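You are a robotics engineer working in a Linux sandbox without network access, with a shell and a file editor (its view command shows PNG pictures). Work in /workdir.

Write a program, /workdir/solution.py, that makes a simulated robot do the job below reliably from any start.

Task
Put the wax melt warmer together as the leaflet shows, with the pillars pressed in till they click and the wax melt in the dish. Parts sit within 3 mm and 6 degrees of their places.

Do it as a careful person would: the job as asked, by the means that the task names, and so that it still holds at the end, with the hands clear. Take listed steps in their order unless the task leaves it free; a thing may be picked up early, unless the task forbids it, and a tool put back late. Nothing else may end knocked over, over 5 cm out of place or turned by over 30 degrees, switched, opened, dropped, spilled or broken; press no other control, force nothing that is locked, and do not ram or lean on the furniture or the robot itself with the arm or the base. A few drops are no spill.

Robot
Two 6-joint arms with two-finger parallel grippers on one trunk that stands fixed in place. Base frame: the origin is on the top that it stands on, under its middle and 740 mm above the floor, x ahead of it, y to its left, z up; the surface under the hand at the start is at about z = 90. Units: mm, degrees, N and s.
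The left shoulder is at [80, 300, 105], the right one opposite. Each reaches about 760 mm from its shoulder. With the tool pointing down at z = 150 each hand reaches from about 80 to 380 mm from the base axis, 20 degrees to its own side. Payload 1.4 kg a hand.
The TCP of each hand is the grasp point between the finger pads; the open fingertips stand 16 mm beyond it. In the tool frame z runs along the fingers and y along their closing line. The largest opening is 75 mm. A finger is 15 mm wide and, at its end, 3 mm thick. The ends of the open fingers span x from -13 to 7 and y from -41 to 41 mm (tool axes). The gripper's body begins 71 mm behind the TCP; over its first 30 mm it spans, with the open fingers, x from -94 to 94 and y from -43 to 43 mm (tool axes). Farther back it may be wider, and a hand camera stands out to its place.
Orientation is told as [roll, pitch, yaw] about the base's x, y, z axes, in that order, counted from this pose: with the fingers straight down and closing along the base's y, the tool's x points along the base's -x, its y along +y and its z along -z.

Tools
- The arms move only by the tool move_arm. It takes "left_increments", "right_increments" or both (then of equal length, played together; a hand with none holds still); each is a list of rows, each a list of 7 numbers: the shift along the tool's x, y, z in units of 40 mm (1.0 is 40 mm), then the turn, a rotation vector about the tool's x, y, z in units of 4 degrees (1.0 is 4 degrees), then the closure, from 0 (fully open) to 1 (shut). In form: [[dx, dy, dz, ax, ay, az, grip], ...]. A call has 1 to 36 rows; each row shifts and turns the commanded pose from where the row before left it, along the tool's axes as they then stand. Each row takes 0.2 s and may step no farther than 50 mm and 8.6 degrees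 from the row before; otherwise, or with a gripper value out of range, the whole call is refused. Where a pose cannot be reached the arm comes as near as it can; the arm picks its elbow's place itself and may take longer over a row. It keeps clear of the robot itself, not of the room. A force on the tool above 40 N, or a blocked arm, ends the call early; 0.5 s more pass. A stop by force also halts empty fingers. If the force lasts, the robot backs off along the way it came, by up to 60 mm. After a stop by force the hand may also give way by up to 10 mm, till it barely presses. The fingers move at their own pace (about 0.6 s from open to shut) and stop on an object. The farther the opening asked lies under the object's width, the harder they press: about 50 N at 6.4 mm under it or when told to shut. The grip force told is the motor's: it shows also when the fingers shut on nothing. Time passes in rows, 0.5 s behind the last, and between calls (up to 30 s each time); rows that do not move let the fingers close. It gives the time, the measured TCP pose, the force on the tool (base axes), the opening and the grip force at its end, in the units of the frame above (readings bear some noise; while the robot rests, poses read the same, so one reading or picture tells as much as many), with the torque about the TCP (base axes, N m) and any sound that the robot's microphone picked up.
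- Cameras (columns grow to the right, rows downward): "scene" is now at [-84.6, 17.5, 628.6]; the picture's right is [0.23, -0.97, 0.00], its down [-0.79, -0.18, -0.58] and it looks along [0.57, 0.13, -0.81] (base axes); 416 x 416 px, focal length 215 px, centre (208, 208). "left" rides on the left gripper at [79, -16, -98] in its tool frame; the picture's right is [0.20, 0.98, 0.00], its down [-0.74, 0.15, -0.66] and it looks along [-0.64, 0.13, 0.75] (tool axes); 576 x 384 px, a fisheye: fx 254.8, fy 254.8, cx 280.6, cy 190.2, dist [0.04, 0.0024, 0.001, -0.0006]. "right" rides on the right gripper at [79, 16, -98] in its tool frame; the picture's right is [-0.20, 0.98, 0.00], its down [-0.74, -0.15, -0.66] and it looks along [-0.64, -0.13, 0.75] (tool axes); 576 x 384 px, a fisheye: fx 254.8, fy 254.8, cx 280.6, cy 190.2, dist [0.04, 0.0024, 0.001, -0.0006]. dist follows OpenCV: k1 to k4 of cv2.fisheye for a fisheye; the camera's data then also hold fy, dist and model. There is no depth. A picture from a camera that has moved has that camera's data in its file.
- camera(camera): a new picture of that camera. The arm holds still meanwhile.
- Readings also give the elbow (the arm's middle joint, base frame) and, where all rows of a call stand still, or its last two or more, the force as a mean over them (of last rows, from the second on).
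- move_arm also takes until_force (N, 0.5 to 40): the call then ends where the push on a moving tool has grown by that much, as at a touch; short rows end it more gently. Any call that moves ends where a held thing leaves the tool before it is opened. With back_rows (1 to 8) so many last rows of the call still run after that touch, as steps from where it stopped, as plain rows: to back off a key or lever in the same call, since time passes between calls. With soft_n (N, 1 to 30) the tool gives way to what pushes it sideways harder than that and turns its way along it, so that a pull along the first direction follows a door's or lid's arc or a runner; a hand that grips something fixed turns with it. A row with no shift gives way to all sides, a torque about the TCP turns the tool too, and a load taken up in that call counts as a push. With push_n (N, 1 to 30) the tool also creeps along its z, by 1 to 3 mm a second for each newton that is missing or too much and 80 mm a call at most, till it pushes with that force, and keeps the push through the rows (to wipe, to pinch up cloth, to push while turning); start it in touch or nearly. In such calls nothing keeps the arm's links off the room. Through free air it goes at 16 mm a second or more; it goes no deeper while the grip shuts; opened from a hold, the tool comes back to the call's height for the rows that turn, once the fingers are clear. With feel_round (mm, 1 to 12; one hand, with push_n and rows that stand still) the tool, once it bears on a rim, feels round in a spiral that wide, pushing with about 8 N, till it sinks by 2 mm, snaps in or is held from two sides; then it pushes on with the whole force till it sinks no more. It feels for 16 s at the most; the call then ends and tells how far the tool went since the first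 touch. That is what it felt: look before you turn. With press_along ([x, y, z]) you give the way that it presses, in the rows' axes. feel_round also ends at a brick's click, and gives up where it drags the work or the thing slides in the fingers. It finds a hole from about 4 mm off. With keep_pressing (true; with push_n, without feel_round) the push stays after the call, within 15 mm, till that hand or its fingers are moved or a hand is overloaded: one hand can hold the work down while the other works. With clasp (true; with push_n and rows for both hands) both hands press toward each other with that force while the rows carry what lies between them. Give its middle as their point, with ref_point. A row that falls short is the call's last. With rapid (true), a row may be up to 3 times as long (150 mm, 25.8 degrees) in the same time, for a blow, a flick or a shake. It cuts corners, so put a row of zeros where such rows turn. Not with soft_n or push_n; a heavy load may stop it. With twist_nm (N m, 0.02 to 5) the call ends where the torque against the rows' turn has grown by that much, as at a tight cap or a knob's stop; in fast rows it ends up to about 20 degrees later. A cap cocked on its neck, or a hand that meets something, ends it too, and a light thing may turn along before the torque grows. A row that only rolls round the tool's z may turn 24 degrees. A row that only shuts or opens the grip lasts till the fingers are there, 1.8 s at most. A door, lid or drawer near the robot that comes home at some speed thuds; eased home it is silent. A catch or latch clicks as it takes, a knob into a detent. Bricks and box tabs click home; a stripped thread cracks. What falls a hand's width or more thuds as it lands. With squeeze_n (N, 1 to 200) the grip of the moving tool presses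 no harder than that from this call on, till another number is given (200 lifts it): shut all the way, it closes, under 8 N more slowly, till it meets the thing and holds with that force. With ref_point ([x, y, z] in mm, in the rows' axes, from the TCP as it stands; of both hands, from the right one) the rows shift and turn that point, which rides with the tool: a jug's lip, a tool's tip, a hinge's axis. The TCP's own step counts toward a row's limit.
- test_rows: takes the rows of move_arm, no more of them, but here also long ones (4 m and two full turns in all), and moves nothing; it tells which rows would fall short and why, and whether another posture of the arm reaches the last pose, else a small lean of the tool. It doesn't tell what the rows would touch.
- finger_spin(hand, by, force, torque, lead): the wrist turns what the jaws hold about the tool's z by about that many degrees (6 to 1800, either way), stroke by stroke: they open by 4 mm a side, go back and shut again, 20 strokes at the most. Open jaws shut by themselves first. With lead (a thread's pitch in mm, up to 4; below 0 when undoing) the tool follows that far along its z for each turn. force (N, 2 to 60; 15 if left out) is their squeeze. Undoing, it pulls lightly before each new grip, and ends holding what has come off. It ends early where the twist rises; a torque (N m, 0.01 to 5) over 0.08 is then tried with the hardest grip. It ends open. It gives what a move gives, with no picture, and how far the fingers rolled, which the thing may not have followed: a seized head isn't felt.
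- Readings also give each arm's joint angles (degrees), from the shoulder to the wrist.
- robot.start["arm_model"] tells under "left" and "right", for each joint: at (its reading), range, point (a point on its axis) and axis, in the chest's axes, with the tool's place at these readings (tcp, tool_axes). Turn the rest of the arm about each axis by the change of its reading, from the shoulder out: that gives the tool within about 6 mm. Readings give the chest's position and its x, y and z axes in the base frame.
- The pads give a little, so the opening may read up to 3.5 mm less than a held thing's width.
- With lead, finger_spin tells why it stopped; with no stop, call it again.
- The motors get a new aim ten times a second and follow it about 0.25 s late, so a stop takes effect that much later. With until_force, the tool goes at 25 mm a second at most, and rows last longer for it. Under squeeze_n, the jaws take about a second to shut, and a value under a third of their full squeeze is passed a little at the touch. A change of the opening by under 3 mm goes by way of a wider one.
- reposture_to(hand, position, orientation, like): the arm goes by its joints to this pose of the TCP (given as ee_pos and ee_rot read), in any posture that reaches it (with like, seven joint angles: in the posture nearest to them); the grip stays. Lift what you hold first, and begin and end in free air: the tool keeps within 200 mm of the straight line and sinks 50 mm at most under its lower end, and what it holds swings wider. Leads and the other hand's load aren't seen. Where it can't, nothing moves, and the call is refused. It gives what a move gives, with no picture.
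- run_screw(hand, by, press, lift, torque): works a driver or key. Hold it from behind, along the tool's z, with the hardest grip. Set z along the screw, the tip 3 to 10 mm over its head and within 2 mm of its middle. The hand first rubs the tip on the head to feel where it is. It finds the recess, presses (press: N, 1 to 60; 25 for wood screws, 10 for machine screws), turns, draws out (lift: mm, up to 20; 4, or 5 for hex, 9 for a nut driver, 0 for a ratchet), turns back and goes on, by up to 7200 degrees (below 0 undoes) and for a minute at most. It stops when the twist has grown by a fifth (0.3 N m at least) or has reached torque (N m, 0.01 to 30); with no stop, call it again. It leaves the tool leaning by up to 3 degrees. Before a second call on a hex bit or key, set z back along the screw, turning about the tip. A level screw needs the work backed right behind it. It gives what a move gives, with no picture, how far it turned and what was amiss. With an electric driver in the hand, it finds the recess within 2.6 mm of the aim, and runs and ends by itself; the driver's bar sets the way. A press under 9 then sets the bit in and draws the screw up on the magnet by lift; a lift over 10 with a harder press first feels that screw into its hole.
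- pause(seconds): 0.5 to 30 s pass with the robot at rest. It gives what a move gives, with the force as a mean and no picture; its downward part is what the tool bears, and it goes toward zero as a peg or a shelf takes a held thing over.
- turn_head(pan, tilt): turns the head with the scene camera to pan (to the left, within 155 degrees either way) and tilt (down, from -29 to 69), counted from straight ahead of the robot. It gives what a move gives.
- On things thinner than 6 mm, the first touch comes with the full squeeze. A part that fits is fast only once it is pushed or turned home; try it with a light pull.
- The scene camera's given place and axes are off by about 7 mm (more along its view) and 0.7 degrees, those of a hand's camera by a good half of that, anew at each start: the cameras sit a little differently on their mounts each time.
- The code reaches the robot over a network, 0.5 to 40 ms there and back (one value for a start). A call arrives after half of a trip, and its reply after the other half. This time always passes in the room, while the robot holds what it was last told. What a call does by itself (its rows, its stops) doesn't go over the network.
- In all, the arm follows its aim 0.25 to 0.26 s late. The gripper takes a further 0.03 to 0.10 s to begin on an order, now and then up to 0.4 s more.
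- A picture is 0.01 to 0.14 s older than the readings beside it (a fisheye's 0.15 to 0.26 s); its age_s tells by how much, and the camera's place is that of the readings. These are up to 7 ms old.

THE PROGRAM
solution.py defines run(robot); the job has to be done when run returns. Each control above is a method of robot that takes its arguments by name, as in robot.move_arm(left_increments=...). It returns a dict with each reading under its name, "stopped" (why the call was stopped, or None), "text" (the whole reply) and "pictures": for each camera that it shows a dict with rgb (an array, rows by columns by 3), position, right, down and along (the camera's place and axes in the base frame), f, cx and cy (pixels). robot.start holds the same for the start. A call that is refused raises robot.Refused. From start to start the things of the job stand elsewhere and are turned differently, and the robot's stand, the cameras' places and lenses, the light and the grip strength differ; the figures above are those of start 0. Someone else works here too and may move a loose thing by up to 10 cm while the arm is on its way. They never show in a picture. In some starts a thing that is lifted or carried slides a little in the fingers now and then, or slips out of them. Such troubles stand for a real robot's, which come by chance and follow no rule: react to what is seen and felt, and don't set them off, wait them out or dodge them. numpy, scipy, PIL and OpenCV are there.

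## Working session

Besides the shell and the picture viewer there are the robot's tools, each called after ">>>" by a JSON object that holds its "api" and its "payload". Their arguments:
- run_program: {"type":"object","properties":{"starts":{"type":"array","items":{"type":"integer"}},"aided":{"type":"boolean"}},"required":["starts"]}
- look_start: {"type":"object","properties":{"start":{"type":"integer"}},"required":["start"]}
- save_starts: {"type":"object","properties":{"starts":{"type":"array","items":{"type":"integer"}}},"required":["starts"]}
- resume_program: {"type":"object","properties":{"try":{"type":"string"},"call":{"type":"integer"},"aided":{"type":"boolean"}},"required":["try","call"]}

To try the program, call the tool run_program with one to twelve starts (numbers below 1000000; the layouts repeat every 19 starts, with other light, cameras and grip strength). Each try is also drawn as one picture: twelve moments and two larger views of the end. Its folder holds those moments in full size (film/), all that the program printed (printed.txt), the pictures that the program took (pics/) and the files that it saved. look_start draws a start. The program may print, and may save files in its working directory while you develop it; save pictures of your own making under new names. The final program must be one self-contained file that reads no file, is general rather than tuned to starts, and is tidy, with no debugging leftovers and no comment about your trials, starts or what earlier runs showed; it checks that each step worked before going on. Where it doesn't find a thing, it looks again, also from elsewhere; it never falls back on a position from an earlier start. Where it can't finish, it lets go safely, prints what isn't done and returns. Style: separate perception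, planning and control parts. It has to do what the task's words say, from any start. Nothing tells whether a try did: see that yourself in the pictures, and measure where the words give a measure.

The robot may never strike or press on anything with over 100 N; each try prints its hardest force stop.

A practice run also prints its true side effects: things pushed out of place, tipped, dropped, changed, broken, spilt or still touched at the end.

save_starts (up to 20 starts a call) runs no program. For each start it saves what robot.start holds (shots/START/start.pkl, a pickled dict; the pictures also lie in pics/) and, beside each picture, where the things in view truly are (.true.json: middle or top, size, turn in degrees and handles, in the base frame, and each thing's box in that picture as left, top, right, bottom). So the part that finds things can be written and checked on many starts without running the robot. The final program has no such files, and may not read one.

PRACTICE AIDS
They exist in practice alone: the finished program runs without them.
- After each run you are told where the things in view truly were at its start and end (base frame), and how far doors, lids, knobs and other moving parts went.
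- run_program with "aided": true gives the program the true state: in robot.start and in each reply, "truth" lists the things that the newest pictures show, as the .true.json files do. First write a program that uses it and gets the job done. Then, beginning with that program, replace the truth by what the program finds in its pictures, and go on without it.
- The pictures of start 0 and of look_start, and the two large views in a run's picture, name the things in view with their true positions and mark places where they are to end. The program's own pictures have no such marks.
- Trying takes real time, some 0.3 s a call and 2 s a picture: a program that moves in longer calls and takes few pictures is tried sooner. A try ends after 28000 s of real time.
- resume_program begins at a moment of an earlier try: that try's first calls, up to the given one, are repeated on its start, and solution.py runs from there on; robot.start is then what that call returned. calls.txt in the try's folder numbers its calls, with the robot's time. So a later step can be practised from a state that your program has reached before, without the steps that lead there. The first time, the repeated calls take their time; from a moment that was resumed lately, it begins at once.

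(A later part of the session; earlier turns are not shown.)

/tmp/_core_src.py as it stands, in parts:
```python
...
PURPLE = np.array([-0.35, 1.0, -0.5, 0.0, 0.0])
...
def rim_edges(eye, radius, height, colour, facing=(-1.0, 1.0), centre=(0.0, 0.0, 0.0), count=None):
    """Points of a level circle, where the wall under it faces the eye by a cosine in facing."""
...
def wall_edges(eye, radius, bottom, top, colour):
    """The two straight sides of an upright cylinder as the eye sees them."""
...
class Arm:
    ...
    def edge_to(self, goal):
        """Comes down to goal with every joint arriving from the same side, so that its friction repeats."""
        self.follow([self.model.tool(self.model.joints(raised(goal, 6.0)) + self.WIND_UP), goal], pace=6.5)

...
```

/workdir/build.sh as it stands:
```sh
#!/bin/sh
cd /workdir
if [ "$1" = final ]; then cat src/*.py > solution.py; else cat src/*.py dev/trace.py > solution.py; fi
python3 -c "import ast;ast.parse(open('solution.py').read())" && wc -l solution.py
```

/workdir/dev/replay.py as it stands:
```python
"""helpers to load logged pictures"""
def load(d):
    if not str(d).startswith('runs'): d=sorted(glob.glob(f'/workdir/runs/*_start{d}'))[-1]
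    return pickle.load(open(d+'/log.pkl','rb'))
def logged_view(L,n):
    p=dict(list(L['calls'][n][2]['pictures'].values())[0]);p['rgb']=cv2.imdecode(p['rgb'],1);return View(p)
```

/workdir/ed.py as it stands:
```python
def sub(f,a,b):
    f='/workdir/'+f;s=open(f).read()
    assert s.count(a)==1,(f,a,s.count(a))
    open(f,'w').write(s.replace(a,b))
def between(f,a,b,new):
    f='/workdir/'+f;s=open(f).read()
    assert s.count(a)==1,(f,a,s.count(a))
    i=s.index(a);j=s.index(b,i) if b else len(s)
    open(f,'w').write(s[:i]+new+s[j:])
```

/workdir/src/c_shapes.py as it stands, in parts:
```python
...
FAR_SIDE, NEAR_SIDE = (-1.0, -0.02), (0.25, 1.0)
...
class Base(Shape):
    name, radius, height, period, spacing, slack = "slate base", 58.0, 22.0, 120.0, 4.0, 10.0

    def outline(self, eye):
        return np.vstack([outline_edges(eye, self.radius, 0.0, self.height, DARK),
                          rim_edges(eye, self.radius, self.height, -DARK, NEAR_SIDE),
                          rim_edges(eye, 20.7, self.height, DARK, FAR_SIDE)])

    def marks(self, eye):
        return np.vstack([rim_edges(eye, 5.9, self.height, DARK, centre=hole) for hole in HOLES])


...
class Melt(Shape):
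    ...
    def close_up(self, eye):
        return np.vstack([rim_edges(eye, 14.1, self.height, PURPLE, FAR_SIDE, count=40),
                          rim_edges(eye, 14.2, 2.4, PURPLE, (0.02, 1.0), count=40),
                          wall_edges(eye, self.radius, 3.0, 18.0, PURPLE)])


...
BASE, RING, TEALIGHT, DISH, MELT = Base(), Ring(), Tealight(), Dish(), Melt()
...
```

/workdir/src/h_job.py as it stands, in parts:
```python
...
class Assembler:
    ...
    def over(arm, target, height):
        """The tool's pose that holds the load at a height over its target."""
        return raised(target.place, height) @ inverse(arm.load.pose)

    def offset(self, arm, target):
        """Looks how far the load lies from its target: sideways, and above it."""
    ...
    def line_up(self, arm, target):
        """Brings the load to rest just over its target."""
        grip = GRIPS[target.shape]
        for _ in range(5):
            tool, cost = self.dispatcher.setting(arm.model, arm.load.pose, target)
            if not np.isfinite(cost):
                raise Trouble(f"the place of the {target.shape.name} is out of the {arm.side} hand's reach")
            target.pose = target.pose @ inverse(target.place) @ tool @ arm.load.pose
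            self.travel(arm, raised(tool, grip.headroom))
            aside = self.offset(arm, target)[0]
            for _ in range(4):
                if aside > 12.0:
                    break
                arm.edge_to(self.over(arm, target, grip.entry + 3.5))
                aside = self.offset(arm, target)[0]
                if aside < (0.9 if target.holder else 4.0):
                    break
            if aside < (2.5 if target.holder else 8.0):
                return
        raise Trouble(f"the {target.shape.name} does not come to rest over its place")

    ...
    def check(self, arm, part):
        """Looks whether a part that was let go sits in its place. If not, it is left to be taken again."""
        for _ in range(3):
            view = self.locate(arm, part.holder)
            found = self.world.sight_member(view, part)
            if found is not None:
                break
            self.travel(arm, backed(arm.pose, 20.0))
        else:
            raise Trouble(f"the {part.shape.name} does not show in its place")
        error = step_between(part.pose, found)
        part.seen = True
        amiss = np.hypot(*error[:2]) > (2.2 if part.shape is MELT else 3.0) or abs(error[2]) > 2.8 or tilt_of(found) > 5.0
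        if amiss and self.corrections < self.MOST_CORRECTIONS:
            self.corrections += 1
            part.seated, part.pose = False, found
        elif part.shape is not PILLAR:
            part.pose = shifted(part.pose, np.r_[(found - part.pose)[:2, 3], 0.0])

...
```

```bash
cd /workdir && cat src/f_planning.py src/g_control.py; cat dev/trace.py
```

```text
# ======================================================================================
# Planning: grips, postures and routes
# ======================================================================================

@dataclass
class Grip:
    """How a part is taken and set down.

    width: of what the fingers close on; opening: before they close; tips: the fingertips' height over the
    part's underside; pinch: how far beyond the TCP the pads meet it; entry: how deep it goes into its seat;
    aside: how far its middle lies from the fingers; lift: what draws it out of where it stands; headroom:
    the height over the seat at which it arrives; release: how far the fingers open to let it go; play: how
    far beside its seat it may be seen when it is down.
    """

    width: float
    opening: float
    tips: float
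    pinch: float
    squeeze: float
    entry: float
    aside: float = 0.0
    lift: float = 16.0
    headroom: float = 30.0
    release: float = 10.0
    play: float = 4.5

    def tool(self, part, heading, pitch, side=1.0):
        """The tool's pose on a part that stands upright at a pose."""
        rotation = hand_rotation(heading, pitch)
        height = self.tips + np.max(FINGERTIP @ -rotation[2])
        level = part[:3, :3] @ turn(2, -bearing(part[:2, 0]))
        reach = (rotation @ (0.0, side * self.aside, self.pinch)) * (1.0, 1.0, 0.0)
        return pose(part[:3, 3], level) @ pose((0, 0, height) - reach, rotation)


FINGERTIP = np.array([[7.0, 0.0, 17.0], [-6.0, 0.0, 15.0]])
GRIPS = {
    TEALIGHT: Grip(38.0, 62.0, 6.8, 11.0, 14.0, 5.0, headroom=22.0),
    PILLAR: Grip(15.0, 40.0, 61.0, 0.0, 60.0, 11.0, lift=22.0, headroom=36.0),
    RING: Grip(29.0, 50.0, 1.3, 11.0, 45.0, 9.0, aside=39.5, headroom=24.0),
    DISH: Grip(58.0, 75.0, 15.0, 7.0, 22.0, 11.0, headroom=26.0),
    MELT: Grip(28.0, 52.0, 7.0, 10.0, 12.0, 17.0, headroom=32.0, release=6.0, play=1.8),
}
APPROACH = 45.0


def box_points(low, high, spacing):
    """Points on the surface of a box."""
    lines = [np.linspace(a, b, int((b - a) / spacing) + 2) for a, b in zip(low, high)]
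    points = np.stack(np.meshgrid(*lines), -1).reshape(-1, 3)
    return points[((points == low) | (points == high)).any(1)]


def shape_points(shape):
    """Points on the surface of a round part."""
    count = int(np.clip(shape.radius * 0.7, 8, 32))
    around = direction(np.arange(count) * 360.0 / count)
    return np.vstack([around * radius + (0, 0, height) for radius in np.arange(shape.radius, 5.0, -14.0)
                      for height in np.linspace(0.0, shape.height, int(shape.height / 14) + 2)])


def finger_points(opening):
    points = []
    for depth in (16.0, 8.0, -2.0, -12.0, -22.0, -34.0, -46.0, -58.0):
        rear, thick = -17.5 + 0.81 * depth, 7.2 - 0.3 * depth
        across = [(x, 0.0) for x in np.linspace(rear, 8.0, int((8.0 - rear) / 12) + 2)] + [(8.0, thick), (rear / 2, thick / 2)]
        points += [(x, sign * (opening / 2 + y), depth) for x, y in across for sign in (-1, 1)]
    return np.array(points)


class Planner:
    """Chooses postures and routes for one arm that keep its hand and load clear of everything."""

    PITCHES = (15.0, 10.0, 20.0, 5.0, 25.0, 30.0, 35.0, 40.0, -5.0, 45.0, 50.0, -12.0, -20.0)
    TWISTS = np.arange(-105.0, 106.0, 15.0)
    LEAST_ROOM, AMPLE_ROOM = 4.0, 20.0

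    def __init__(self, model, obstacles, opening, load=None):
        """load is the shape of what the hand holds, with its pose in the tool frame."""
        self.model, self.side, self.obstacles = model, model.side, obstacles
        camera = box_points((-14.0,) * 3, (14.0,) * 3, 14.0) + model.mount[:3, 3]
        bracket = np.linspace(model.mount[:3, 3], (10.0, 0.0, -130.0), 6)
        self.body = np.vstack([box_points((-94.0, -66.0, -100.0), (14.0, 66.0, -60.0), 17.0),
                               box_points((-80.0, -38.0, -230.0), (-8.0, 38.0, -120.0), 38.0), camera, bracket])
        self.points = np.vstack([self.body, finger_points(opening)]
                                + ([apply(load[1], shape_points(load[0]))] if load else []))

    def azimuth(self, point):
        return bearing(point[:2] - shoulder(self.side)[:2])

    def radius(self, point):
        return float(np.linalg.norm(point[:2] - shoulder(self.side)[:2]))

    def reaches(self, tool, margin=0.0):
        joints = self.model.joints(tool)
        return bool(np.all(joints > JOINT_LOW + margin) and np.all(joints < JOINT_HIGH - margin))

    def room(self, tool, passing=False):
        """The room round the hand and its load. At work, guided by sight, the fingers need less of it."""
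        points, split = apply(tool, self.points), len(self.body)
        gaps = points[:, 2].copy()
        if not passing:
            gaps[split:] = np.inf
        for solid in self.obstacles + link_solids(self.side, joints_for(self.side, tool))[:1]:
            if solid.distance(tool[:3, 3]) < 200.0:
                gaps = np.minimum(gaps, solid.distance(points))
        return float(min(gaps[:split].min() - 3.0, gaps[split:].min() * (1.0 if passing else 2.0)))

    def posture_cost(self, tools):
        """How awkward it is to work at the first of these poses and to pass through the others."""
        if not all(self.reaches(tool, 1.0) for tool in tools) or any(self.model.balks_at(tool) for tool in tools):
            return np.inf
        room = min(self.room(tool) for tool in tools)
        if room < self.LEAST_ROOM:
            return np.inf
        joints = self.model.joints(tools[0])
        return ((joints[5] / 55.0) ** 2 + (max(self.AMPLE_ROOM - room, 0.0) / 7.0) ** 2
                + (max(50.0 - joints[2], 0.0) / 12.0) ** 2 + (max(joints[2] - 150.0, 0.0) / 12.0) ** 2
                + (self.radius(tools[0][:3, 3]) / 400.0) ** 2)

    def taking_cost(self, grip, tool):
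        return self.posture_cost([tool, backed(tool, APPROACH), raised(tool, grip.lift)])

    def best_setting(self, grip, held, seat, period):
        """The best tool pose, and its cost, that puts a held part on a seat that has a period of yaw."""
        tool = seat @ inverse(held)
        facing = self.azimuth(seat[:3, 3]) - bearing(np.cross(tool[:3, 1], (0, 0, 1)))
        turns = facing + self.TWISTS if period is None else np.arange(0.0, 360.0, period)
        tools = [seat @ upright(0, 0, 0, angle) @ inverse(held) for angle in turns]
        costs = [self.posture_cost([tool, raised(tool, grip.headroom), backed(raised(tool, 12.0), 30.0)])
                 for tool in tools]
        return tools[int(np.argmin(costs))], min(costs)

    def perch(self, tool, radius, height):
        """A pose in the same direction from the shoulder, tipped only as far as the height needs."""
        azimuth = self.azimuth(tool[:3, 3])
        position = shoulder(self.side) * (1, 1, 0) + radius * direction(azimuth) + (0, 0, height)
        for tip in (0.0, 5.0, -8.0, 10.0, -16.0, 15.0, 20.0, 25.0):
            perch = pose(position, turn(2, azimuth) @ turn(1, -tip) @ turn(2, -azimuth) @ tool[:3, :3])
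            if self.reaches(perch, 1.0):
                return perch
        return None

    def through(self, stations):
        """Poses in short steps along the joint-space legs between stations."""
        path = [stations[0]]
        for start, end in zip(stations, stations[1:]):
            first, last = self.model.joints(start), self.model.joints(end)
            step = step_between(start, end)
            count = int(max(np.linalg.norm(step[:3]) / 22.0, np.linalg.norm(step[3:]) / 5.0,
                            np.abs(last - first).max() / 7.0, abs(last[0] - first[0]) * self.radius(end[:3, 3]) / 1300.0)) + 1
            if np.abs(step).max() > 0.05:
                path += [self.model.tool(first + (last - first) * k / count) for k in range(1, count + 1)]
        return path

    def route(self, start, goal):
        """The best way to a goal: it swings at the smaller of the two reaches and rises only as needed."""
        ends = [(tool, self.radius(tool[:3, 3]), tool[2, 3]) for tool in (start, goal)]
        inner, low = min(end[1] for end in ends), min(end[2] for end in ends)
        swing = abs(wrap(self.azimuth(start[:3, 3]) - self.azimuth(goal[:3, 3])))
        options = [[start, goal]] if swing < 12.0 else []
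        for radius, height in itertools.product({max(inner, 170.0), max(inner - 90.0, 170.0), 200.0},
                                                (low, low + 30.0, low + 60.0, 165.0, 200.0, 235.0)):
            perches = [self.perch(tool, radius, height) for tool, _, _ in ends]
            rises = [self.perch(tool, own, height) if height > level + 5.0 else None for tool, own, level in ends]
            if height >= low and all(perch is not None for perch in perches):
                for first, last in itertools.product(*[[None] + [rise] * (rise is not None) for rise in rises]):
                    options.append([station for station in (start, first, *perches, last, goal) if station is not None])
        least = min(self.room(start, True) - 1.5, self.room(goal, True) - 1.5, self.LEAST_ROOM + 2.0)
        best, best_cost = None, np.inf
        for stations in sorted(options, key=self._length):
            cost = self._length(stations) / 60.0
            if cost >= best_cost:
                break
            path = self.through(stations)
            for tool in path[1:-1]:
                room = self.room(tool, True)
                cost += np.inf if room < least else (max(self.AMPLE_ROOM - room, 0.0) / 6.0) ** 2
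                if cost >= best_cost:
                    break
            else:
                best, best_cost = path, cost
        return best or self._detour(start, goal, least)

    def _detour(self, start, goal, least):
        """Grows a tree of clear legs through random poses from each end, till the two trees meet."""
        def clear(first, last):
            return all(self.room(tool, True) >= least for tool in self.through([first, last])[1:])

        random, trees = np.random.default_rng(0), ([[start]], [[goal]])
        for growing in itertools.islice(itertools.cycle((0, 1)), 900):
            branch = trees[growing][random.integers(len(trees[growing]))]
            station = shifted(branch[-1], random.normal((0, 0, 30), 30.0)) @ step_pose(random.normal(0, (0, 0, 0, 2, 6, 10)))
            if station[2, 3] > 260.0 or not self.reaches(station, 1.0) or not clear(branch[-1], station):
                continue
            trees[growing].append(branch + [station])
            other = max(trees[1 - growing][-6:], key=lambda branch: branch[-1][2, 3])
            if clear(station, other[-1]):
                stations = (branch + [station] + other[::-1])[::1 - 2 * growing]
                for k in range(len(stations) - 2, 0, -1):
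                    if clear(stations[k - 1], stations[k + 1]):
                        del stations[k]
                return self.through(stations)
        return None

    @staticmethod
    def _length(stations):
        return sum(np.linalg.norm(step_between(start, end) * (1, 1, 1, 2, 2, 2)) for start, end in zip(stations, stations[1:]))


# ======================================================================================
# Planning: which arm moves which part where
# ======================================================================================

STEPS = (TEALIGHT, PILLAR, PILLAR, PILLAR, RING, DISH, MELT)
SEATS = {TEALIGHT: [pose((0.0, 0.0, 17.0))], PILLAR: [pose(hole + (0.0, 0.0, 11.0)) for hole in HOLES],
         RING: [pose((0.0, 0.0, 100.0))], DISH: [pose((0.0, 0.0, 98.0))], MELT: [pose((0.0, 0.0, 113.5))]}


class Dispatcher:
    """Plans transfers. A target is a Thing that is not there yet: on the base, or on the table."""

    EASY, RELAY_COST, CHANGE_COST = 10.0, 3.0, 2.0

    def __init__(self, world, models):
        self.world, self.models = world, models

    def obstacles(self, at, without=None):
        """What a hand keeps clear of at a part or target. On the base, that is only the other pillars."""
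        stand = self.world.things.get(BASE)
        if at.holder is not stand:
            return self.world.solids(without) + FIXED_SOLIDS
        solids = [solid for thing in self.world.things.values() if thing is not stand for solid in thing.solids(without)]
        return solids + FIXED_SOLIDS + (stand.solids(without)[1:] if at.shape is PILLAR else [])

    def setting(self, model, held, target, without=None):
        """The best tool pose, and its cost, that puts a held part on a target."""
        grip = GRIPS[target.shape]
        planner = Planner(model, self.obstacles(target, without), grip.width + grip.release)
        return planner.best_setting(grip, held, target.place, target.shape.period if target.holder else None)

    def transfer(self, model, part, target, gone=None, pitches=Planner.PITCHES):
        """The best way for an arm to take a part for a target: its cost, and its heading, pitch and side."""
        grip, best, gone = GRIPS[part.shape], (np.inf, None), gone or part
        taking = Planner(model, self.obstacles(part, gone), grip.opening)
        turn_matters = bool(part.shape.period and target and target.holder)
        for pitch, side in itertools.product(pitches, (1.0, -1.0) if grip.aside else (1.0,)):
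            tipping, setting = ((pitch - 13.0) / 14.0) ** 2, None
            for twist in sorted(taking.TWISTS, key=abs):
                if tipping + (twist / 80.0) ** 2 + (0.0 if turn_matters else setting or 0.0) >= best[0]:
                    break
                how = (taking.azimuth(part.place[:3, 3]) + twist, pitch, side)
                tool = grip.tool(part.place, *how)
                cost = tipping + taking.taking_cost(grip, tool)
                if cost < best[0] and target and (setting is None or turn_matters):
                    setting = self.setting(model, inverse(tool) @ part.place, target, gone)[1]
                if cost + (setting or 0.0) < best[0]:
                    best = (cost + (setting or 0.0), how)
        return best

    def seats(self, shape, side):
        """The free seats of a shape, those farthest from an arm first."""
        stand = self.world.things[BASE]
        taken = [member.pose[:3, 3] for member in stand.members if member.shape is shape and member.seated]
        free = [Thing(shape, seat, stand) for seat in SEATS[shape]
                if all(np.linalg.norm(seat[:3, 3] - place) > 10.0 for place in taken)]
        return sorted(free, key=lambda seat: -np.linalg.norm(seat.place[:3, 3] - shoulder(side)))

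    def free_places(self, shape, sides, without=None):
        """Bare places on the table, those that suit these arms best first."""
        grid = square_grid(280.0, 35.0) + (290.0, 0.0, 0.0)
        grid = grid[(grid[:, 0] > 120.0) & (grid[:, 0] < 420.0)]
        gaps = np.min([solid.distance(grid + (0, 0, 4.0)) for solid in self.world.solids(without) + FIXED_SOLIDS], 0)
        cost = (np.maximum(shape.radius + 70.0 - gaps, 0.0) / 20.0) ** 2 + sum(
            ((np.linalg.norm(grid - shoulder(side) * (1, 1, 0), axis=1) - 290.0) / 100.0) ** 2 for side in sides)
        return [Thing(shape, pose(grid[k])) for k in np.argsort(cost) if gaps[k] > shape.radius + 25.0]

    def next_move(self, shape, working):
        """The side, part and target of the next move: to the part's seat or, if that is too hard, part way."""
        def first_part(side):
            parts = [part for part in self.world.parts(shape) if not part.seated]
            return min(parts, key=lambda part: (part.holder is self.world.things.get(RACK),
                                                np.linalg.norm(part.place[:3, 3] - shoulder(side))))

        moves = []
        for side, model in self.models.items():
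            for rank, seat in enumerate(self.seats(shape, side)):
                cost = self.transfer(model, first_part(side), seat)[0] + 3.0 * rank
                moves.append((cost + self.CHANGE_COST * (side != working), side, first_part(side), seat))
                if cost < self.EASY:
                    break
        best = min(moves, key=lambda move: move[0])
        for first, second in itertools.product(self.models, self.models) if best[0] > self.EASY else ():
            part, seat = first_part(first), self.seats(shape, second)[0]
            if self.transfer(self.models[first], part, None)[0] + self.RELAY_COST < best[0]:
                for stop in self.free_places(shape, (first, second), part)[:4]:
                    cost = self.RELAY_COST + self.transfer(self.models[second], stop, seat, part)[0]
                    if cost < best[0]:
                        cost += self.transfer(self.models[first], part, stop)[0]
                    if cost < best[0]:
                        best = (cost, first, part, stop)
                        break
        return best[1:] if np.isfinite(best[0]) else None

    def target_for_load(self, side, load, to_seat):
        """A seat, or else a place on the table, that an arm can reach with what it holds."""
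        seats = self.seats(load.shape, side) if to_seat else []
        for target in seats + self.free_places(load.shape, (side,))[:12]:
            if np.isfinite(self.setting(self.models[side], load.pose, target)[1]):
                return target
        return None


# ======================================================================================
# Control: one arm, moved in true poses
# ======================================================================================

class Trouble(Exception):
    """A step did not work out."""


class Link:
    """The line to the robot. It counts the clicks that the microphone picks up."""

    def __init__(self, robot):
        self.robot, self.start, self.clicks = robot, robot.start, 0

    def call(self, name, **arguments):
        try:
            reply = getattr(self.robot, name)(**arguments)
        except self.robot.Refused as refusal:
            raise Trouble(f"the robot refused a call: {refusal}") from refusal
        self.clicks += any(sound in reply.get("heard", "") for sound in ("snap", "click"))
        return reply


class Load:
    """A part in the fingers. Its poses are told in the tool frame: as it was gripped, and as last seen."""

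    def __init__(self, shape, gripped, width):
        self.shape, self.gripped, self.pose, self.width = shape, gripped, gripped, width
        self.borne, self.tries = False, 0
        self.spread = (0.8, 1.2, 0.6, 2.0, 1.5, 2.0) if shape is RING else (0.6, 0.25, 0.6, 0.5, 1.0, 0.5)


class Arm:
    MOST_ROWS = 36
    WIND_UP = np.array([0.8, 0.0, 0.0, 0.0, 0.9, 0.9])

    def __init__(self, link, side):
        self.link, self.side, self.load = link, side, None
        self._note(link.start)
        self.closure, self.aim = 0.0, self.told
        self.model = ArmModel(side, inverse(self.told) @ View(link.start["pictures"][side]).told_pose)

    def _note(self, reply):
        rotation = Rotation.from_euler("xyz", reply[self.side + "_ee_rot"], degrees=True).as_matrix()
        self.told = pose(reply[self.side + "_ee_pos"], rotation @ POINTING_DOWN)
        self.opening = reply[self.side + "_gripper_width"]
        if self.load and self.opening < self.load.width - 4.0:
            lost, self.load = self.load, None
            raise Trouble(f"the {lost.shape.name} slipped out of the fingers")

    @property
    def joints(self):
        return joints_for(self.side, self.told)

    @property
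    def pose(self):
        return self.model.tool(self.joints)

    def solids(self):
        return link_solids(self.side, self.joints) + [solid.placed(self.pose) for solid in hand_solids(self.opening)]

    def settle(self):
        self._note(self.link.call("pause", seconds=0.5))

    def _send(self, steps, **options):
        """Sends steps as rows. Gives the reason if they were not all made."""
        rows = [[*map(float, np.r_[step[:3] / 40.0, step[3:] / 4.0]), float(self.closure)] for step in steps]
        for first in range(0, len(rows), self.MOST_ROWS):
            reply = self.link.call("move_arm", **{self.side + "_increments": rows[first:first + self.MOST_ROWS]}, **options)
            self._note(reply)
            if any("out of reach" in key for key in reply):
                return "out of reach"
            if reply["stopped"]:
                return reply["stopped"]
        return None

    def follow(self, path, pace=30.0, **options):
        """Goes through true poses, at most pace mm a row."""
        steps, last = [], self.told
        for goal in path:
            goal = forward(self.side, self.model.joints(goal))
            whole = step_between(last, goal)
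            count = int(max(np.linalg.norm(whole[:3]) / pace, np.linalg.norm(whole[3:]) / 7.0)) + 1
            marks = [last @ step_pose(whole * k / count) for k in range(count + 1)]
            steps += [step_between(start, end) for start, end in zip(marks, marks[1:])]
            last = goal
        reason = self._send(steps, **options)
        self.aim = self.told if reason else last
        if reason == "out of reach":
            if np.linalg.norm(step_between(self.told, last)) > 4.0:
                self.model.refused.append(path[-1])
                raise Trouble(f"the {self.side} arm does not get there")
        elif reason and "until_force" not in options:
            raise Trouble(f"the {self.side} arm was stopped: {reason}")

    def edge_to(self, goal):
        """Comes down to goal with every joint arriving from the same side, so that its friction repeats."""
        self.follow([self.model.tool(self.model.joints(raised(goal, 6.0)) + self.WIND_UP), goal], pace=6.5)

    def lower(self, goal, force):
        """Takes the load slowly to goal or till it meets that force, and then stops pressing."""
        self.load.borne = True
        self.follow([goal], pace=3.0, until_force=force)
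        lead = step_between(self.aim, self.told)
        if np.linalg.norm(lead[:3]) > 1.8:
            self._send([lead])

    def lift(self, height):
        if self.load:
            self.load.borne = False
        self.follow([raised(self.pose, height)], pace=6.0)

    def open_to(self, opening):
        self.load, self.closure = None, float(np.clip(1.0 - opening / FULL_OPENING, 0.0, 1.0))
        self._send([np.zeros(6)])

    def shut(self, squeeze):
        self.closure = 1.0
        self._send([np.zeros(6)] * 2, squeeze_n=squeeze)


# ---------------- development tracing (not part of the final program) ----------------
import pickle, traceback, time, sys
np.set_printoptions(precision=2, suppress=True, linewidth=220)
class Trace:
    out=None; calls=[]; npic=0; fits=[]; view=None
def say(*a): print(*a,file=Trace.out,flush=True)
class Recorder:
    def __init__(s,robot):
        s._r=robot;s.start=robot.start;s.Refused=robot.Refused;Trace.calls.append(('start',{},s._slim(robot.start)))
    def _slim(s,r):
        r=dict(r)
        if r.get('pictures'):
            r['pictures']={k:dict(v,rgb=cv2.imencode('.png',np.asarray(v['rgb']))[1]) for k,v in r['pictures'].items()}
        return r
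    def __getattr__(s,name):
        def call(**kw):
            r=getattr(s._r,name)(**kw);Trace.calls.append((name,kw,s._slim(r)));n=len(Trace.calls)-1
            if name=='camera': say(f"#{n} picture {kw['camera']}");Trace.truth=r.get('truth')
            elif name=='pause' and 'heard' in r: say(f"#{n} pause",r['heard'])
            elif name!='pause':
                h='left' if 'left_increments' in kw else 'right'
                extra={k:v for k,v in r.items() if k not in s.start and k!='taken' and 'stopped' not in k and 'allow' not in k and 'mean' not in k}
                say(f"#{n} {name} {h} n={len(kw.get(h+'_increments',[]))} t={r.get('time_s')}",{k:v for k,v in kw.items() if 'increments' not in k} or '',r.get(h+'_ee_pos'),'F',r.get(h+'_force'),'w',r.get(h+'_gripper_width'),r.get(h+'_gripper_force'),(r['stopped'] or '')[:95],extra or '')
            return r
        return call
_fit=Fit.__init__
def _fit_init(s,view,*a,**k):
    _fit(s,view,*a,**k);Trace.last=s
Fit.__init__=_fit_init
def _note(view,name,ok):
    f=Trace.last
    if f is None: return 'no fit'
    if hasattr(f,'rows'): Trace.fits.append((view.number,name,ok,view.project(apply(f.pose,f.rows[:,:3])).astype(np.float32),f.matched))
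    return f"{'ok ' if ok else 'BAD'} sh {f.share:.2f} n {f.count} sur {f.surprise:.1f}"
_view=View.__init__
def _view_init(s,p): _view(s,p);s.number=len(Trace.calls)-1
View.__init__=_view_init
def _wrap(cls,name,report):
    old=getattr(cls,name)
    def new(s,*a,**k):
        Trace.last=None;r=old(s,*a,**k);report(s,r,*a,**k);return r
    setattr(cls,name,new)
def _p(T): return f"{T[:3,3]} yaw {bearing(T[:2,0]):.1f} tilt {tilt_of(T):.1f}"
_wrap(World,'sight',lambda s,r,view,thing,guess=None: say(f"    sight #{view.number} {thing.shape.name}",_note(view,thing.shape.name,r is not None),_p(thing.pose) if r else ''))
def _held(s,view,load):
    g0=load.gripped
    if not hasattr(load,'first'): load.first=g0
    r=_sh(s,view,load);Trace.last=r or Trace.last
    Trace.held.append((view.number,load.shape.name,inverse(view.camera.mount)@load.pose,view.camera.mount,g0,view.pose,[(x.normals,x.offsets) for x in view.fingers]))
    say(f"    held {load.shape.name} {'SLIP' if load.gripped is not g0 else ''}",_note(view,'held',r is not None),step_between(np.eye(4),load.pose@inverse(load.first)));return r
_sh=World.sight_held;World.sight_held=_held
_wrap(World,'sight',lambda s,r,view,thing,guess=None: Trace.seen.append((view.number,thing.shape.name,inverse(view.pose)@thing.pose,None,None,view.pose,[(x.normals,x.offsets) for x in view.blockers],len(thing.members))) if r else None)
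_wrap(Assembler,'offset',lambda s,r,*a: say("    offset",np.array(r)))
_wrap(World,'sight_member',lambda s,r,view,m: say(f"    member {m.shape.name}",_note(view,'member',r is not None),step_between(m.pose,r) if r is not None else ''))
_wrap(World,'search',lambda s,r,views,shape,**k: say(f"    search {shape.name}",[(round(m,2),p[:2,3].round().tolist()) for m,p in r]))
_wrap(Dispatcher,'next_move',lambda s,r,*a: say("    move",(r[0],r[1].place[:3,3].round(),r[2].place[:3,3].round()) if r else None))
_wrap(Assembler,'hover',lambda s,r,*a: say("    how",np.round(r)))
_wrap(Planner,'_detour',lambda s,r,*a: say("    DETOUR",r and len(r)))
def _enter(name):
    old=getattr(Assembler,name)
    def new(s,*a,**k):
        say(f"== {name}",*[getattr(x,'side',None) or getattr(x,'name',None) or getattr(getattr(x,'shape',None),'name','') for x in a]);return old(s,*a,**k)
    setattr(Assembler,name,new)
for _n in ('take','put','survey','withdraw'): _enter(_n)
_nm=Assembler.next_move
def _next(s): say('== fit_part',s.steps_left()[0].name);return _nm(s)
Assembler.next_move=_next
_trouble=Trouble.__init__
def _trouble_init(s,*a): say('!! TROUBLE',*a);_trouble(s,*a)
Trouble.__init__=_trouble_init
_ainit=Assembler.__init__
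def _a_init(s,robot): _ainit(s,robot);Trace.job=s
Assembler.__init__=_a_init
_run=run
def run(robot):
    Trace.out=open('dev.txt','w');Trace.calls=[];Trace.fits=[];Trace.held=[];Trace.seen=[];t0=time.process_time()
    try: _run(Recorder(robot))
    except Exception:
        say(traceback.format_exc());print(traceback.format_exc().strip().split('\n')[-1][-150:])
    for a in Trace.job.arms.values(): say('model',a.side,a.model.values)
    say('cpu',time.process_time()-t0)
    ids={};cal=Trace.job.world.calibration
    S=[(getattr(st.camera,'side','scene'),st.joints,st.told_pose,None if spot is None else ids.setdefault(spot,len(ids)),None if spot is None else spot.pose,p,step,cov) for st,spot,p,step,cov in cal.sightings]
    pickle.dump(dict(S=S,mount={s:a.model.told_mount for s,a in Trace.job.arms.items()},values={s:a.model.values for s,a in Trace.job.arms.items()},seen=Trace.seen,calls=Trace.calls,fits=Trace.fits,held=Trace.held),open('log.pkl','wb'))
```

```bash
cd /workdir && cat ed.py lg.py st.py sv.py; cat geo.py | head -80; ls runs; ls runs/017* | head -30
```

```text
def sub(f,a,b):
    f='/workdir/'+f;s=open(f).read()
    assert s.count(a)==1,(f,a,s.count(a))
    open(f,'w').write(s.replace(a,b))
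def between(f,a,b,new):
    f='/workdir/'+f;s=open(f).read()
    assert s.count(a)==1,(f,a,s.count(a))
    i=s.index(a);j=s.index(b,i) if b else len(s)
    open(f,'w').write(s[:i]+new+s[j:])
"""lg.py start [from_pattern] [lines] : compact log"""
import sys,glob,re
d=sys.argv[1]
if not d.startswith('runs'): d=sorted(glob.glob(f'/workdir/runs/*_start{d}'))[-1]
lines=open(d+'/dev.txt').read().split('\n')
pat=sys.argv[2] if len(sys.argv)>2 else '== fit_part'
n=int(sys.argv[3]) if len(sys.argv)>3 else 60
i=next(k for k,l in enumerate(lines) if re.search(pat,l))
for l in [l for l in lines[i:] if ' picture ' not in l][:n]:
    l=re.sub(r' +',' ',l).replace('move_arm ','').replace("'until_force'",'uf').replace('the force on the tool changed by as much as was asked','FORCE').replace('[ ','[').replace(' ]',']')
    print(l[:170])
"""st.py glob : per-run summary of offsets, members, troubles"""
import sys,glob,re
for d in sorted(glob.glob('/workdir/runs/'+sys.argv[1]),key=lambda d:(d.split('_')[0],int(d.split('start')[-1]))):
    t=open(d+'/dev.txt').read();out=[]
    for part in t.split('== fit_part ')[1:]:
        name=part.split('\n')[0].split()[-1][:4]
        offs=[tuple(float(x) for x in m.split()) for m in re.findall(r'offset \[([^\]]*)\]',part)]
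        mem=re.findall(r'member .*? (ok|BAD) +sh (\S+) n (\d+) sur \S+ (?:\[([^\]]*)\])?',part)
        s=name+' '+'/'.join(f'{a:.1f}' for a,b in offs[1:])+(f' h{offs[-1][1]:.1f}' if offs else '')
        if mem: m=mem[-1];s+=f" m{m[1]}"+('' if m[0]=='ok' else 'BAD')+(' (%.1f %.1f %.1f)'%tuple(float(x) for x in m[3].split()[:3]) if m[3] else '')
        n=part.count('SLIP');b=len(re.findall(r'held .* BAD',part));c=len(re.findall(r'sight .* BAD',part))
        s+=(f' SLIP{n}' if n else '')+(f' heldBAD{b}' if b else '')+(f' sightBAD{c}' if c else '')+(' snap' if 'snap' in part else '')
        for tr in re.findall(r'!! TROUBLE (.*)',part): s+=' !!'+tr
        out.append(s)
    print(d.split('/')[-1],re.findall(r'cpu (\d+)',t));print('   '+'\n   '.join(out))
"""usage: sv.py run_dir n1,n2,.. [cx cy w h k] [plain]  -> v/sv.png"""
import sys,pickle,cv2,numpy as np,glob
d=sys.argv[1]
if not d.startswith('runs'): d=sorted(glob.glob(f'runs/*_start{d}'))[-1]
L=pickle.load(open(d+'/log.pkl','rb'))
ns=[int(x) for x in sys.argv[2].split(',')]
plain='plain' in sys.argv
a=[x for x in sys.argv[3:] if x!='plain']
cx,cy,w,h,k=(map(float,a[:5]) if len(a)>=5 else (288,192,576,384,1))
ims=[]
for n in ns:
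    pics=L['calls'][n][2]['pictures'];p=list(pics.values())[0]
    im=cv2.imdecode(p['rgb'],1)[...,::-1].copy()
    x0,y0=int(max(cx-w/2,0)),int(max(cy-h/2,0))
    im=cv2.resize(im[y0:y0+int(h),x0:x0+int(w)],None,fx=k,fy=k,interpolation=cv2.INTER_CUBIC)
    if not plain:
        last={}
        for f in L['fits']:
            if f[0]==n: last[f[1]]=f
        for _,name,ok,px,m in last.values():
            for q,mm in zip(px,m):
                c=tuple((((q-(x0,y0))+.5)*k-.5).round().astype(int))
                cv2.circle(im,c,1 if k>=2 else 0,((0,255,0) if ok else (255,255,0)) if mm else (0,0,255),-1)
    cv2.putText(im,str(n),(3,14),0,.5,(0,0,255),1);ims.append(im)
H=max(i.shape[0] for i in ims);W=max(i.shape[1] for i in ims)
cols=max(1,min(len(ims),1400//W));rows=-(-len(ims)//cols)
out=np.zeros((rows*H,cols*W,3),np.uint8)
for i,im in enumerate(ims): out[i//cols*H:i//cols*H+im.shape[0],i%cols*W:i%cols*W+im.shape[1]]=im
cv2.imwrite('v/sv.png',out);print(out.shape)
"""Refines shape parameters from held pictures: maximises matched edges."""
exec(open('dev/core.py').read());exec(open('dev/replay.py').read())
from scipy.optimize import least_squares
def samples(name,runs,per=3):
    out=[]
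    for d in runs:
        L=load(d);hs=[h for h in L['held'] if h[1]==name]
        for h in hs[:per]:
            v=logged_view(L,h[0]);v.fingers=[Solid(n,o) for n,o in h[6]];out.append((v,h[2],h[3],h[5],d,h[0]))
    return out
def refine(S,groups,P,spread,rounds=4,fixed=()):
    """groups(P,eye)-> dict name->rows"""
    poses=[s[1] for s in S];keys=[k for k in P if k not in fixed]
    for it in range(rounds):
        data=[]
        for i,(v,p0,m,_,_,_) in enumerate(S):
            def edges_at(w):
                rows=np.vstack(list(groups(P,inverse(w)[:3,3]).values()));return rows[~hidden(np.zeros(3),apply(w,rows[:,:3]),v.fingers,.5)]
            f=Fit(v,edges_at,poses[i],np.diag(spread)**2,reaches=(3,3,2));poses[i]=f.pose
            eye=inverse(f.pose)[:3,3];G=groups(P,eye);rows=np.vstack(list(G.values()));names=np.concatenate([[k]*len(r) for k,r in G.items()])
            keep=~hidden(np.zeros(3),apply(f.pose,rows[:,:3]),v.fingers,.5)
            found,nrm,con=find_edges(v,moved_edges(f.pose,rows),2.5)
            base=lambda r,w:((v.project(apply(w,r[:,:3]))-found)*nrm).sum(1)
            e=base(rows,f.pose)
            Jp=np.array([(base(rows,f.pose@step_pose(.01*a))-e)/.01 for a in np.eye(6)]).T
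            Jk=[]
            for k in keys:
                Q=dict(P);Q[k]+=1e-4;r2=np.vstack(list(groups(Q,eye).values()))
                Jk.append((base(r2,f.pose)-e)/1e-4 if len(r2)==len(rows) else 0*e)
            w=keep*np.clip((con-2)/10,0,1)/(1+(e/.6)**2)
            data.append((e,Jp,np.array(Jk).T,w,names,keep,con))
        N=np.eye(len(keys))*2.0;g=np.zeros(len(keys))
        for e,Jp,Jk,w,*_ in data:
            A=np.linalg.inv(Jp.T@(Jp*w[:,None])+np.diag(1/np.array(spread)**2)*.2);B=Jk.T@(Jp*w[:,None])
            N+=Jk.T@(Jk*w[:,None])-B@A@B.T;g+=Jk.T@(w*e)-B@A@(Jp.T@(w*e))
        for k,d in zip(keys,-np.linalg.solve(N,g)): P[k]+=d
    print({k:round(float(x),2) for k,x in P.items()})
    e,names,keep,con=[np.concatenate([d[i] for d in data]) for i in (0,4,5,6)]
    for k in dict.fromkeys(names):
        s=keep&(names==k)
        if s.any(): print('  ',k,'n',s.sum()//len(S),'matched %.2f'%np.mean((abs(e[s])<1)&(con[s]>3)),'med %.2f'%np.median(e[s]),'mad %.2f'%np.median(abs(e[s])),'con',int(np.median(con[s])))
    return poses
def ring(P,eye):
    return dict(sil=outline_edges(eye,P['R'],0,P['H'],EITHER),neartop=rim_edges(eye,P['R'],P['H'],-DARK,NEAR_SIDE),
      boreb=rim_edges(eye,P['bb'],0,EITHER,FAR_SIDE),boretn=rim_edges(eye,P['bt'],P['H'],EITHER,NEAR_SIDE),boretf=rim_edges(eye,P['bt'],P['H'],DARK,FAR_SIDE),
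      holes=np.vstack([rim_edges(eye,P['h'],P['H'],DARK,centre=h*P['hc']/43.4,count=24) for h in HOLES]))
def dish(P,eye):
    return dict(inner=rim_edges(eye,P['ri'],P['hi'],DARK,(-1,0)),far=rim_edges(eye,P['ro'],P['ho'],-DARK,FAR_SIDE),
      near=rim_edges(eye,P['rn'],P['hn'],-DARK,(0.1,1)),innear=rim_edges(eye,P['rin'],P['ho'],DARK,(0.1,1)),
      bottom=rim_edges(eye,P['rb'],P['hb'],EITHER,(0.02,1)),wall=wall_edges(eye,P['R'],13,30,EITHER))
def tea(P,eye):
    return dict(warm=rim_edges(eye,P['rw'],P['hw'],WARM),far=rim_edges(eye,P['R'],P['H'],EITHER,FAR_SIDE),bottom=rim_edges(eye,P['rb'],P['hb'],EITHER,(0.02,1)),wall=wall_edges(eye,P['R'],0,16,EITHER))
def melt(P,eye):
    return dict(far=rim_edges(eye,P['rt'],P['H'],PURPLE,FAR_SIDE),bottom=rim_edges(eye,P['rb'],P['hb'],PURPLE,(0.02,1)),wall=wall_edges(eye,P['R'],0,19,PURPLE))
def pillar(P,eye):
    s=np.hypot(*eye[:2])/np.linalg.norm(eye)
    return dict(wall=wall_edges(eye,P['R'],13,88,BRASS),sh=rim_edges(eye,P['R'],P['sh'],WARM,(-.7*s,0),count=36),low=rim_edges(eye,P['R'],P['lo'],WARM,(0,.6*s),count=36),
      tip=rim_edges(eye,P['rt'],P['ht'],WARM,(.3*s,1),count=30),pin=rim_edges(eye,P['rp'],P['hp'],WARM,(-1,-.3*s),count=18))
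if __name__=='__main__':
    runs=sorted(glob.glob('runs/'+sys.argv[1]))
    runs=[r for r in runs if os.path.exists(r+'/log.pkl')]
    which=sys.argv[2:]
    if 'ring' in which: refine(samples('dish ring',runs),ring,dict(R=54.,H=9.,bb=24.4,bt=24.4,h=5.6,hc=43.4),(2,2,2,2,2,3),fixed=('R',))
    if 'dish' in which: refine(samples('melt dish',runs),dish,dict(ri=26.,hi=31.,ro=28.6,ho=31.5,rn=28.8,hn=31.,rin=26.,rb=28.6,hb=10.,R=29.),(2,2,2,1,1,.1),fixed=('R','ho'))
    if 'tea' in which: refine(samples('tealight',runs),tea,dict(rw=18.6,hw=16.,R=19.,H=16.,rb=19.,hb=0.),(2,2,2,1,1,.1),fixed=('R','H'))
    if 'melt' in which: refine(samples('wax melt',runs),melt,dict(rt=14.3,H=19.,rb=14.3,hb=0.,R=14.3),(2,2,2,1,1,.1),fixed=('H','R'))
    if 'pillar' in which: refine(samples('brass pillar',runs,12),pillar,dict(R=7.5,sh=89.,lo=11.,rt=4.8,ht=.8,rp=2.2,hp=98.),(1,1,1,1,1,.1),fixed=('R','hp'))
002_start0
003_start11
004_start5
005_start2
005_start24
005_start5
006_start5
008_start0
008_start1
008_start2
008_start3
008_start4
008_start5
008_start6
008_start7
008_start8
008_start9
009_start10
009_start11
009_start12
009_start13
009_start14
009_start15
009_start16
009_start17
009_start18
010_start2
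011_start2
011_start5
012_start0
012_start1
012_start3
012_start4
012_start7
012_start8
013_start0
013_start1
013_start4
014_start10
014_start11
014_start12
014_start13
014_start6
014_start9
015_start14
015_start15
015_start16
015_start17
015_start18
016_start15
017_start19
017_start20
017_start21
017_start22
017_start23
017_start25
017_start29
017_start32
017_start34
017_start36
runs/017_start19:
calls.txt
dev.txt
film
film.png
log.pkl
pics
printed.txt
solution.py

runs/017_start20:
calls.txt
dev.txt
film
film.png
log.pkl
pics
printed.txt
solution.py

runs/017_start21:
calls.txt
dev.txt
film
film.png
log.pkl
pics
printed.txt
solution.py
```

```bash
cd /workdir && rm -rf old/src_017 && cp -r src old/src_017 && cat > /tmp/e1.py <<'EOF'
exec(open('/workdir/ed.py').read())
sub('src/c_shapes.py','''        return np.vstack([rim_edges(eye, 14.1, self.height, PURPLE, FAR_SIDE, count=40),
                          rim_edges(eye, 14.2, 2.4, PURPLE, (0.02, 1.0), count=40),
                          wall_edges(eye, self.radius, 3.0, 18.0, PURPLE)])''','''        return np.vstack([rim_edges(eye, 14.3, 17.8, PURPLE, FAR_SIDE, count=40),
                          rim_edges(eye, 14.3, 1.2, PURPLE, (0.02, 1.0), count=40),
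                          wall_edges(eye, 14.7, 2.0, 17.0, PURPLE)])''')
sub('src/c_shapes.py','''    name, radius, height, period, spacing, slack = "slate base", 58.0, 22.0, 120.0, 4.0, 10.0
''','''    name, radius, height, period = "slate base", 58.0, 22.0, 120.0
    spacing, slack, least_merit = 4.0, 10.0, 0.33
''')
sub('src/f_planning.py','''    far beside its seat it may be seen when it is down.
''','''    far beside its seat it may be seen when it is down; guided: whether its seat centres it.
''')
sub('src/f_planning.py','''    play: float = 4.5
''','''    play: float = 4.5
    guided: bool = True
''')
sub('src/f_planning.py','release=6.0, play=1.8)','release=6.0, play=1.8, guided=False)')
between('src/h_job.py','''            aside = self.offset(arm, target)[0]
            for _ in range(4):''','''            if aside < (2.5 if target.holder else 8.0):''','''            aside = self.offset(arm, target)[0]
            for height in (grip.entry + 3.5,) if grip.guided or not target.holder else (grip.entry + 3.5, 3.5):
                for _ in range(4):
                    if aside > 12.0:
                        break
                    arm.edge_to(self.over(arm, target, height))
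                    aside = self.offset(arm, target)[0]
                    if aside < (0.9 if target.holder else 4.0):
                        break
''')
sub('src/h_job.py','(2.2 if part.shape is MELT else 3.0)','(2.0 if part.shape is MELT else 3.0)')
EOF
python3 /tmp/e1.py && ./build.sh && cat runs/017_start19/printed.txt | head -40; python3 st.py '017_start19'
```

```text
2017 solution.py
Trouble: the dish ring slipped out of the fingers.
The warmer is put together.
017_start19 ['79']
   teal 1.2/1.4/1.2/0.7/0.6 h-0.3 m1.00 (0.0 0.3 0.0)
   pill 1.9/1.2/0.1 h14.9 m0.86 (0.1 0.5 0.0) snap
   pill 1.2/1.6/1.4/0.6 h14.7 m0.82 (-0.3 0.3 -0.1) snap
   pill 1.6/0.3 h14.4 m0.98 (-0.0 0.4 -0.0) snap
   ring  sightBAD6 !!the dish ring slipped out of the fingers
   ring 0.7/0.4 h-0.2 m0.91 (0.1 0.0 0.0)
   dish 1.4/1.1/0.9/0.7 h1.4 m0.85 (0.1 0.2 0.2) SLIP1
   melt 0.3/1.7 h-0.2 m0.96 (-1.8 0.7 0.3) heldBAD1
```

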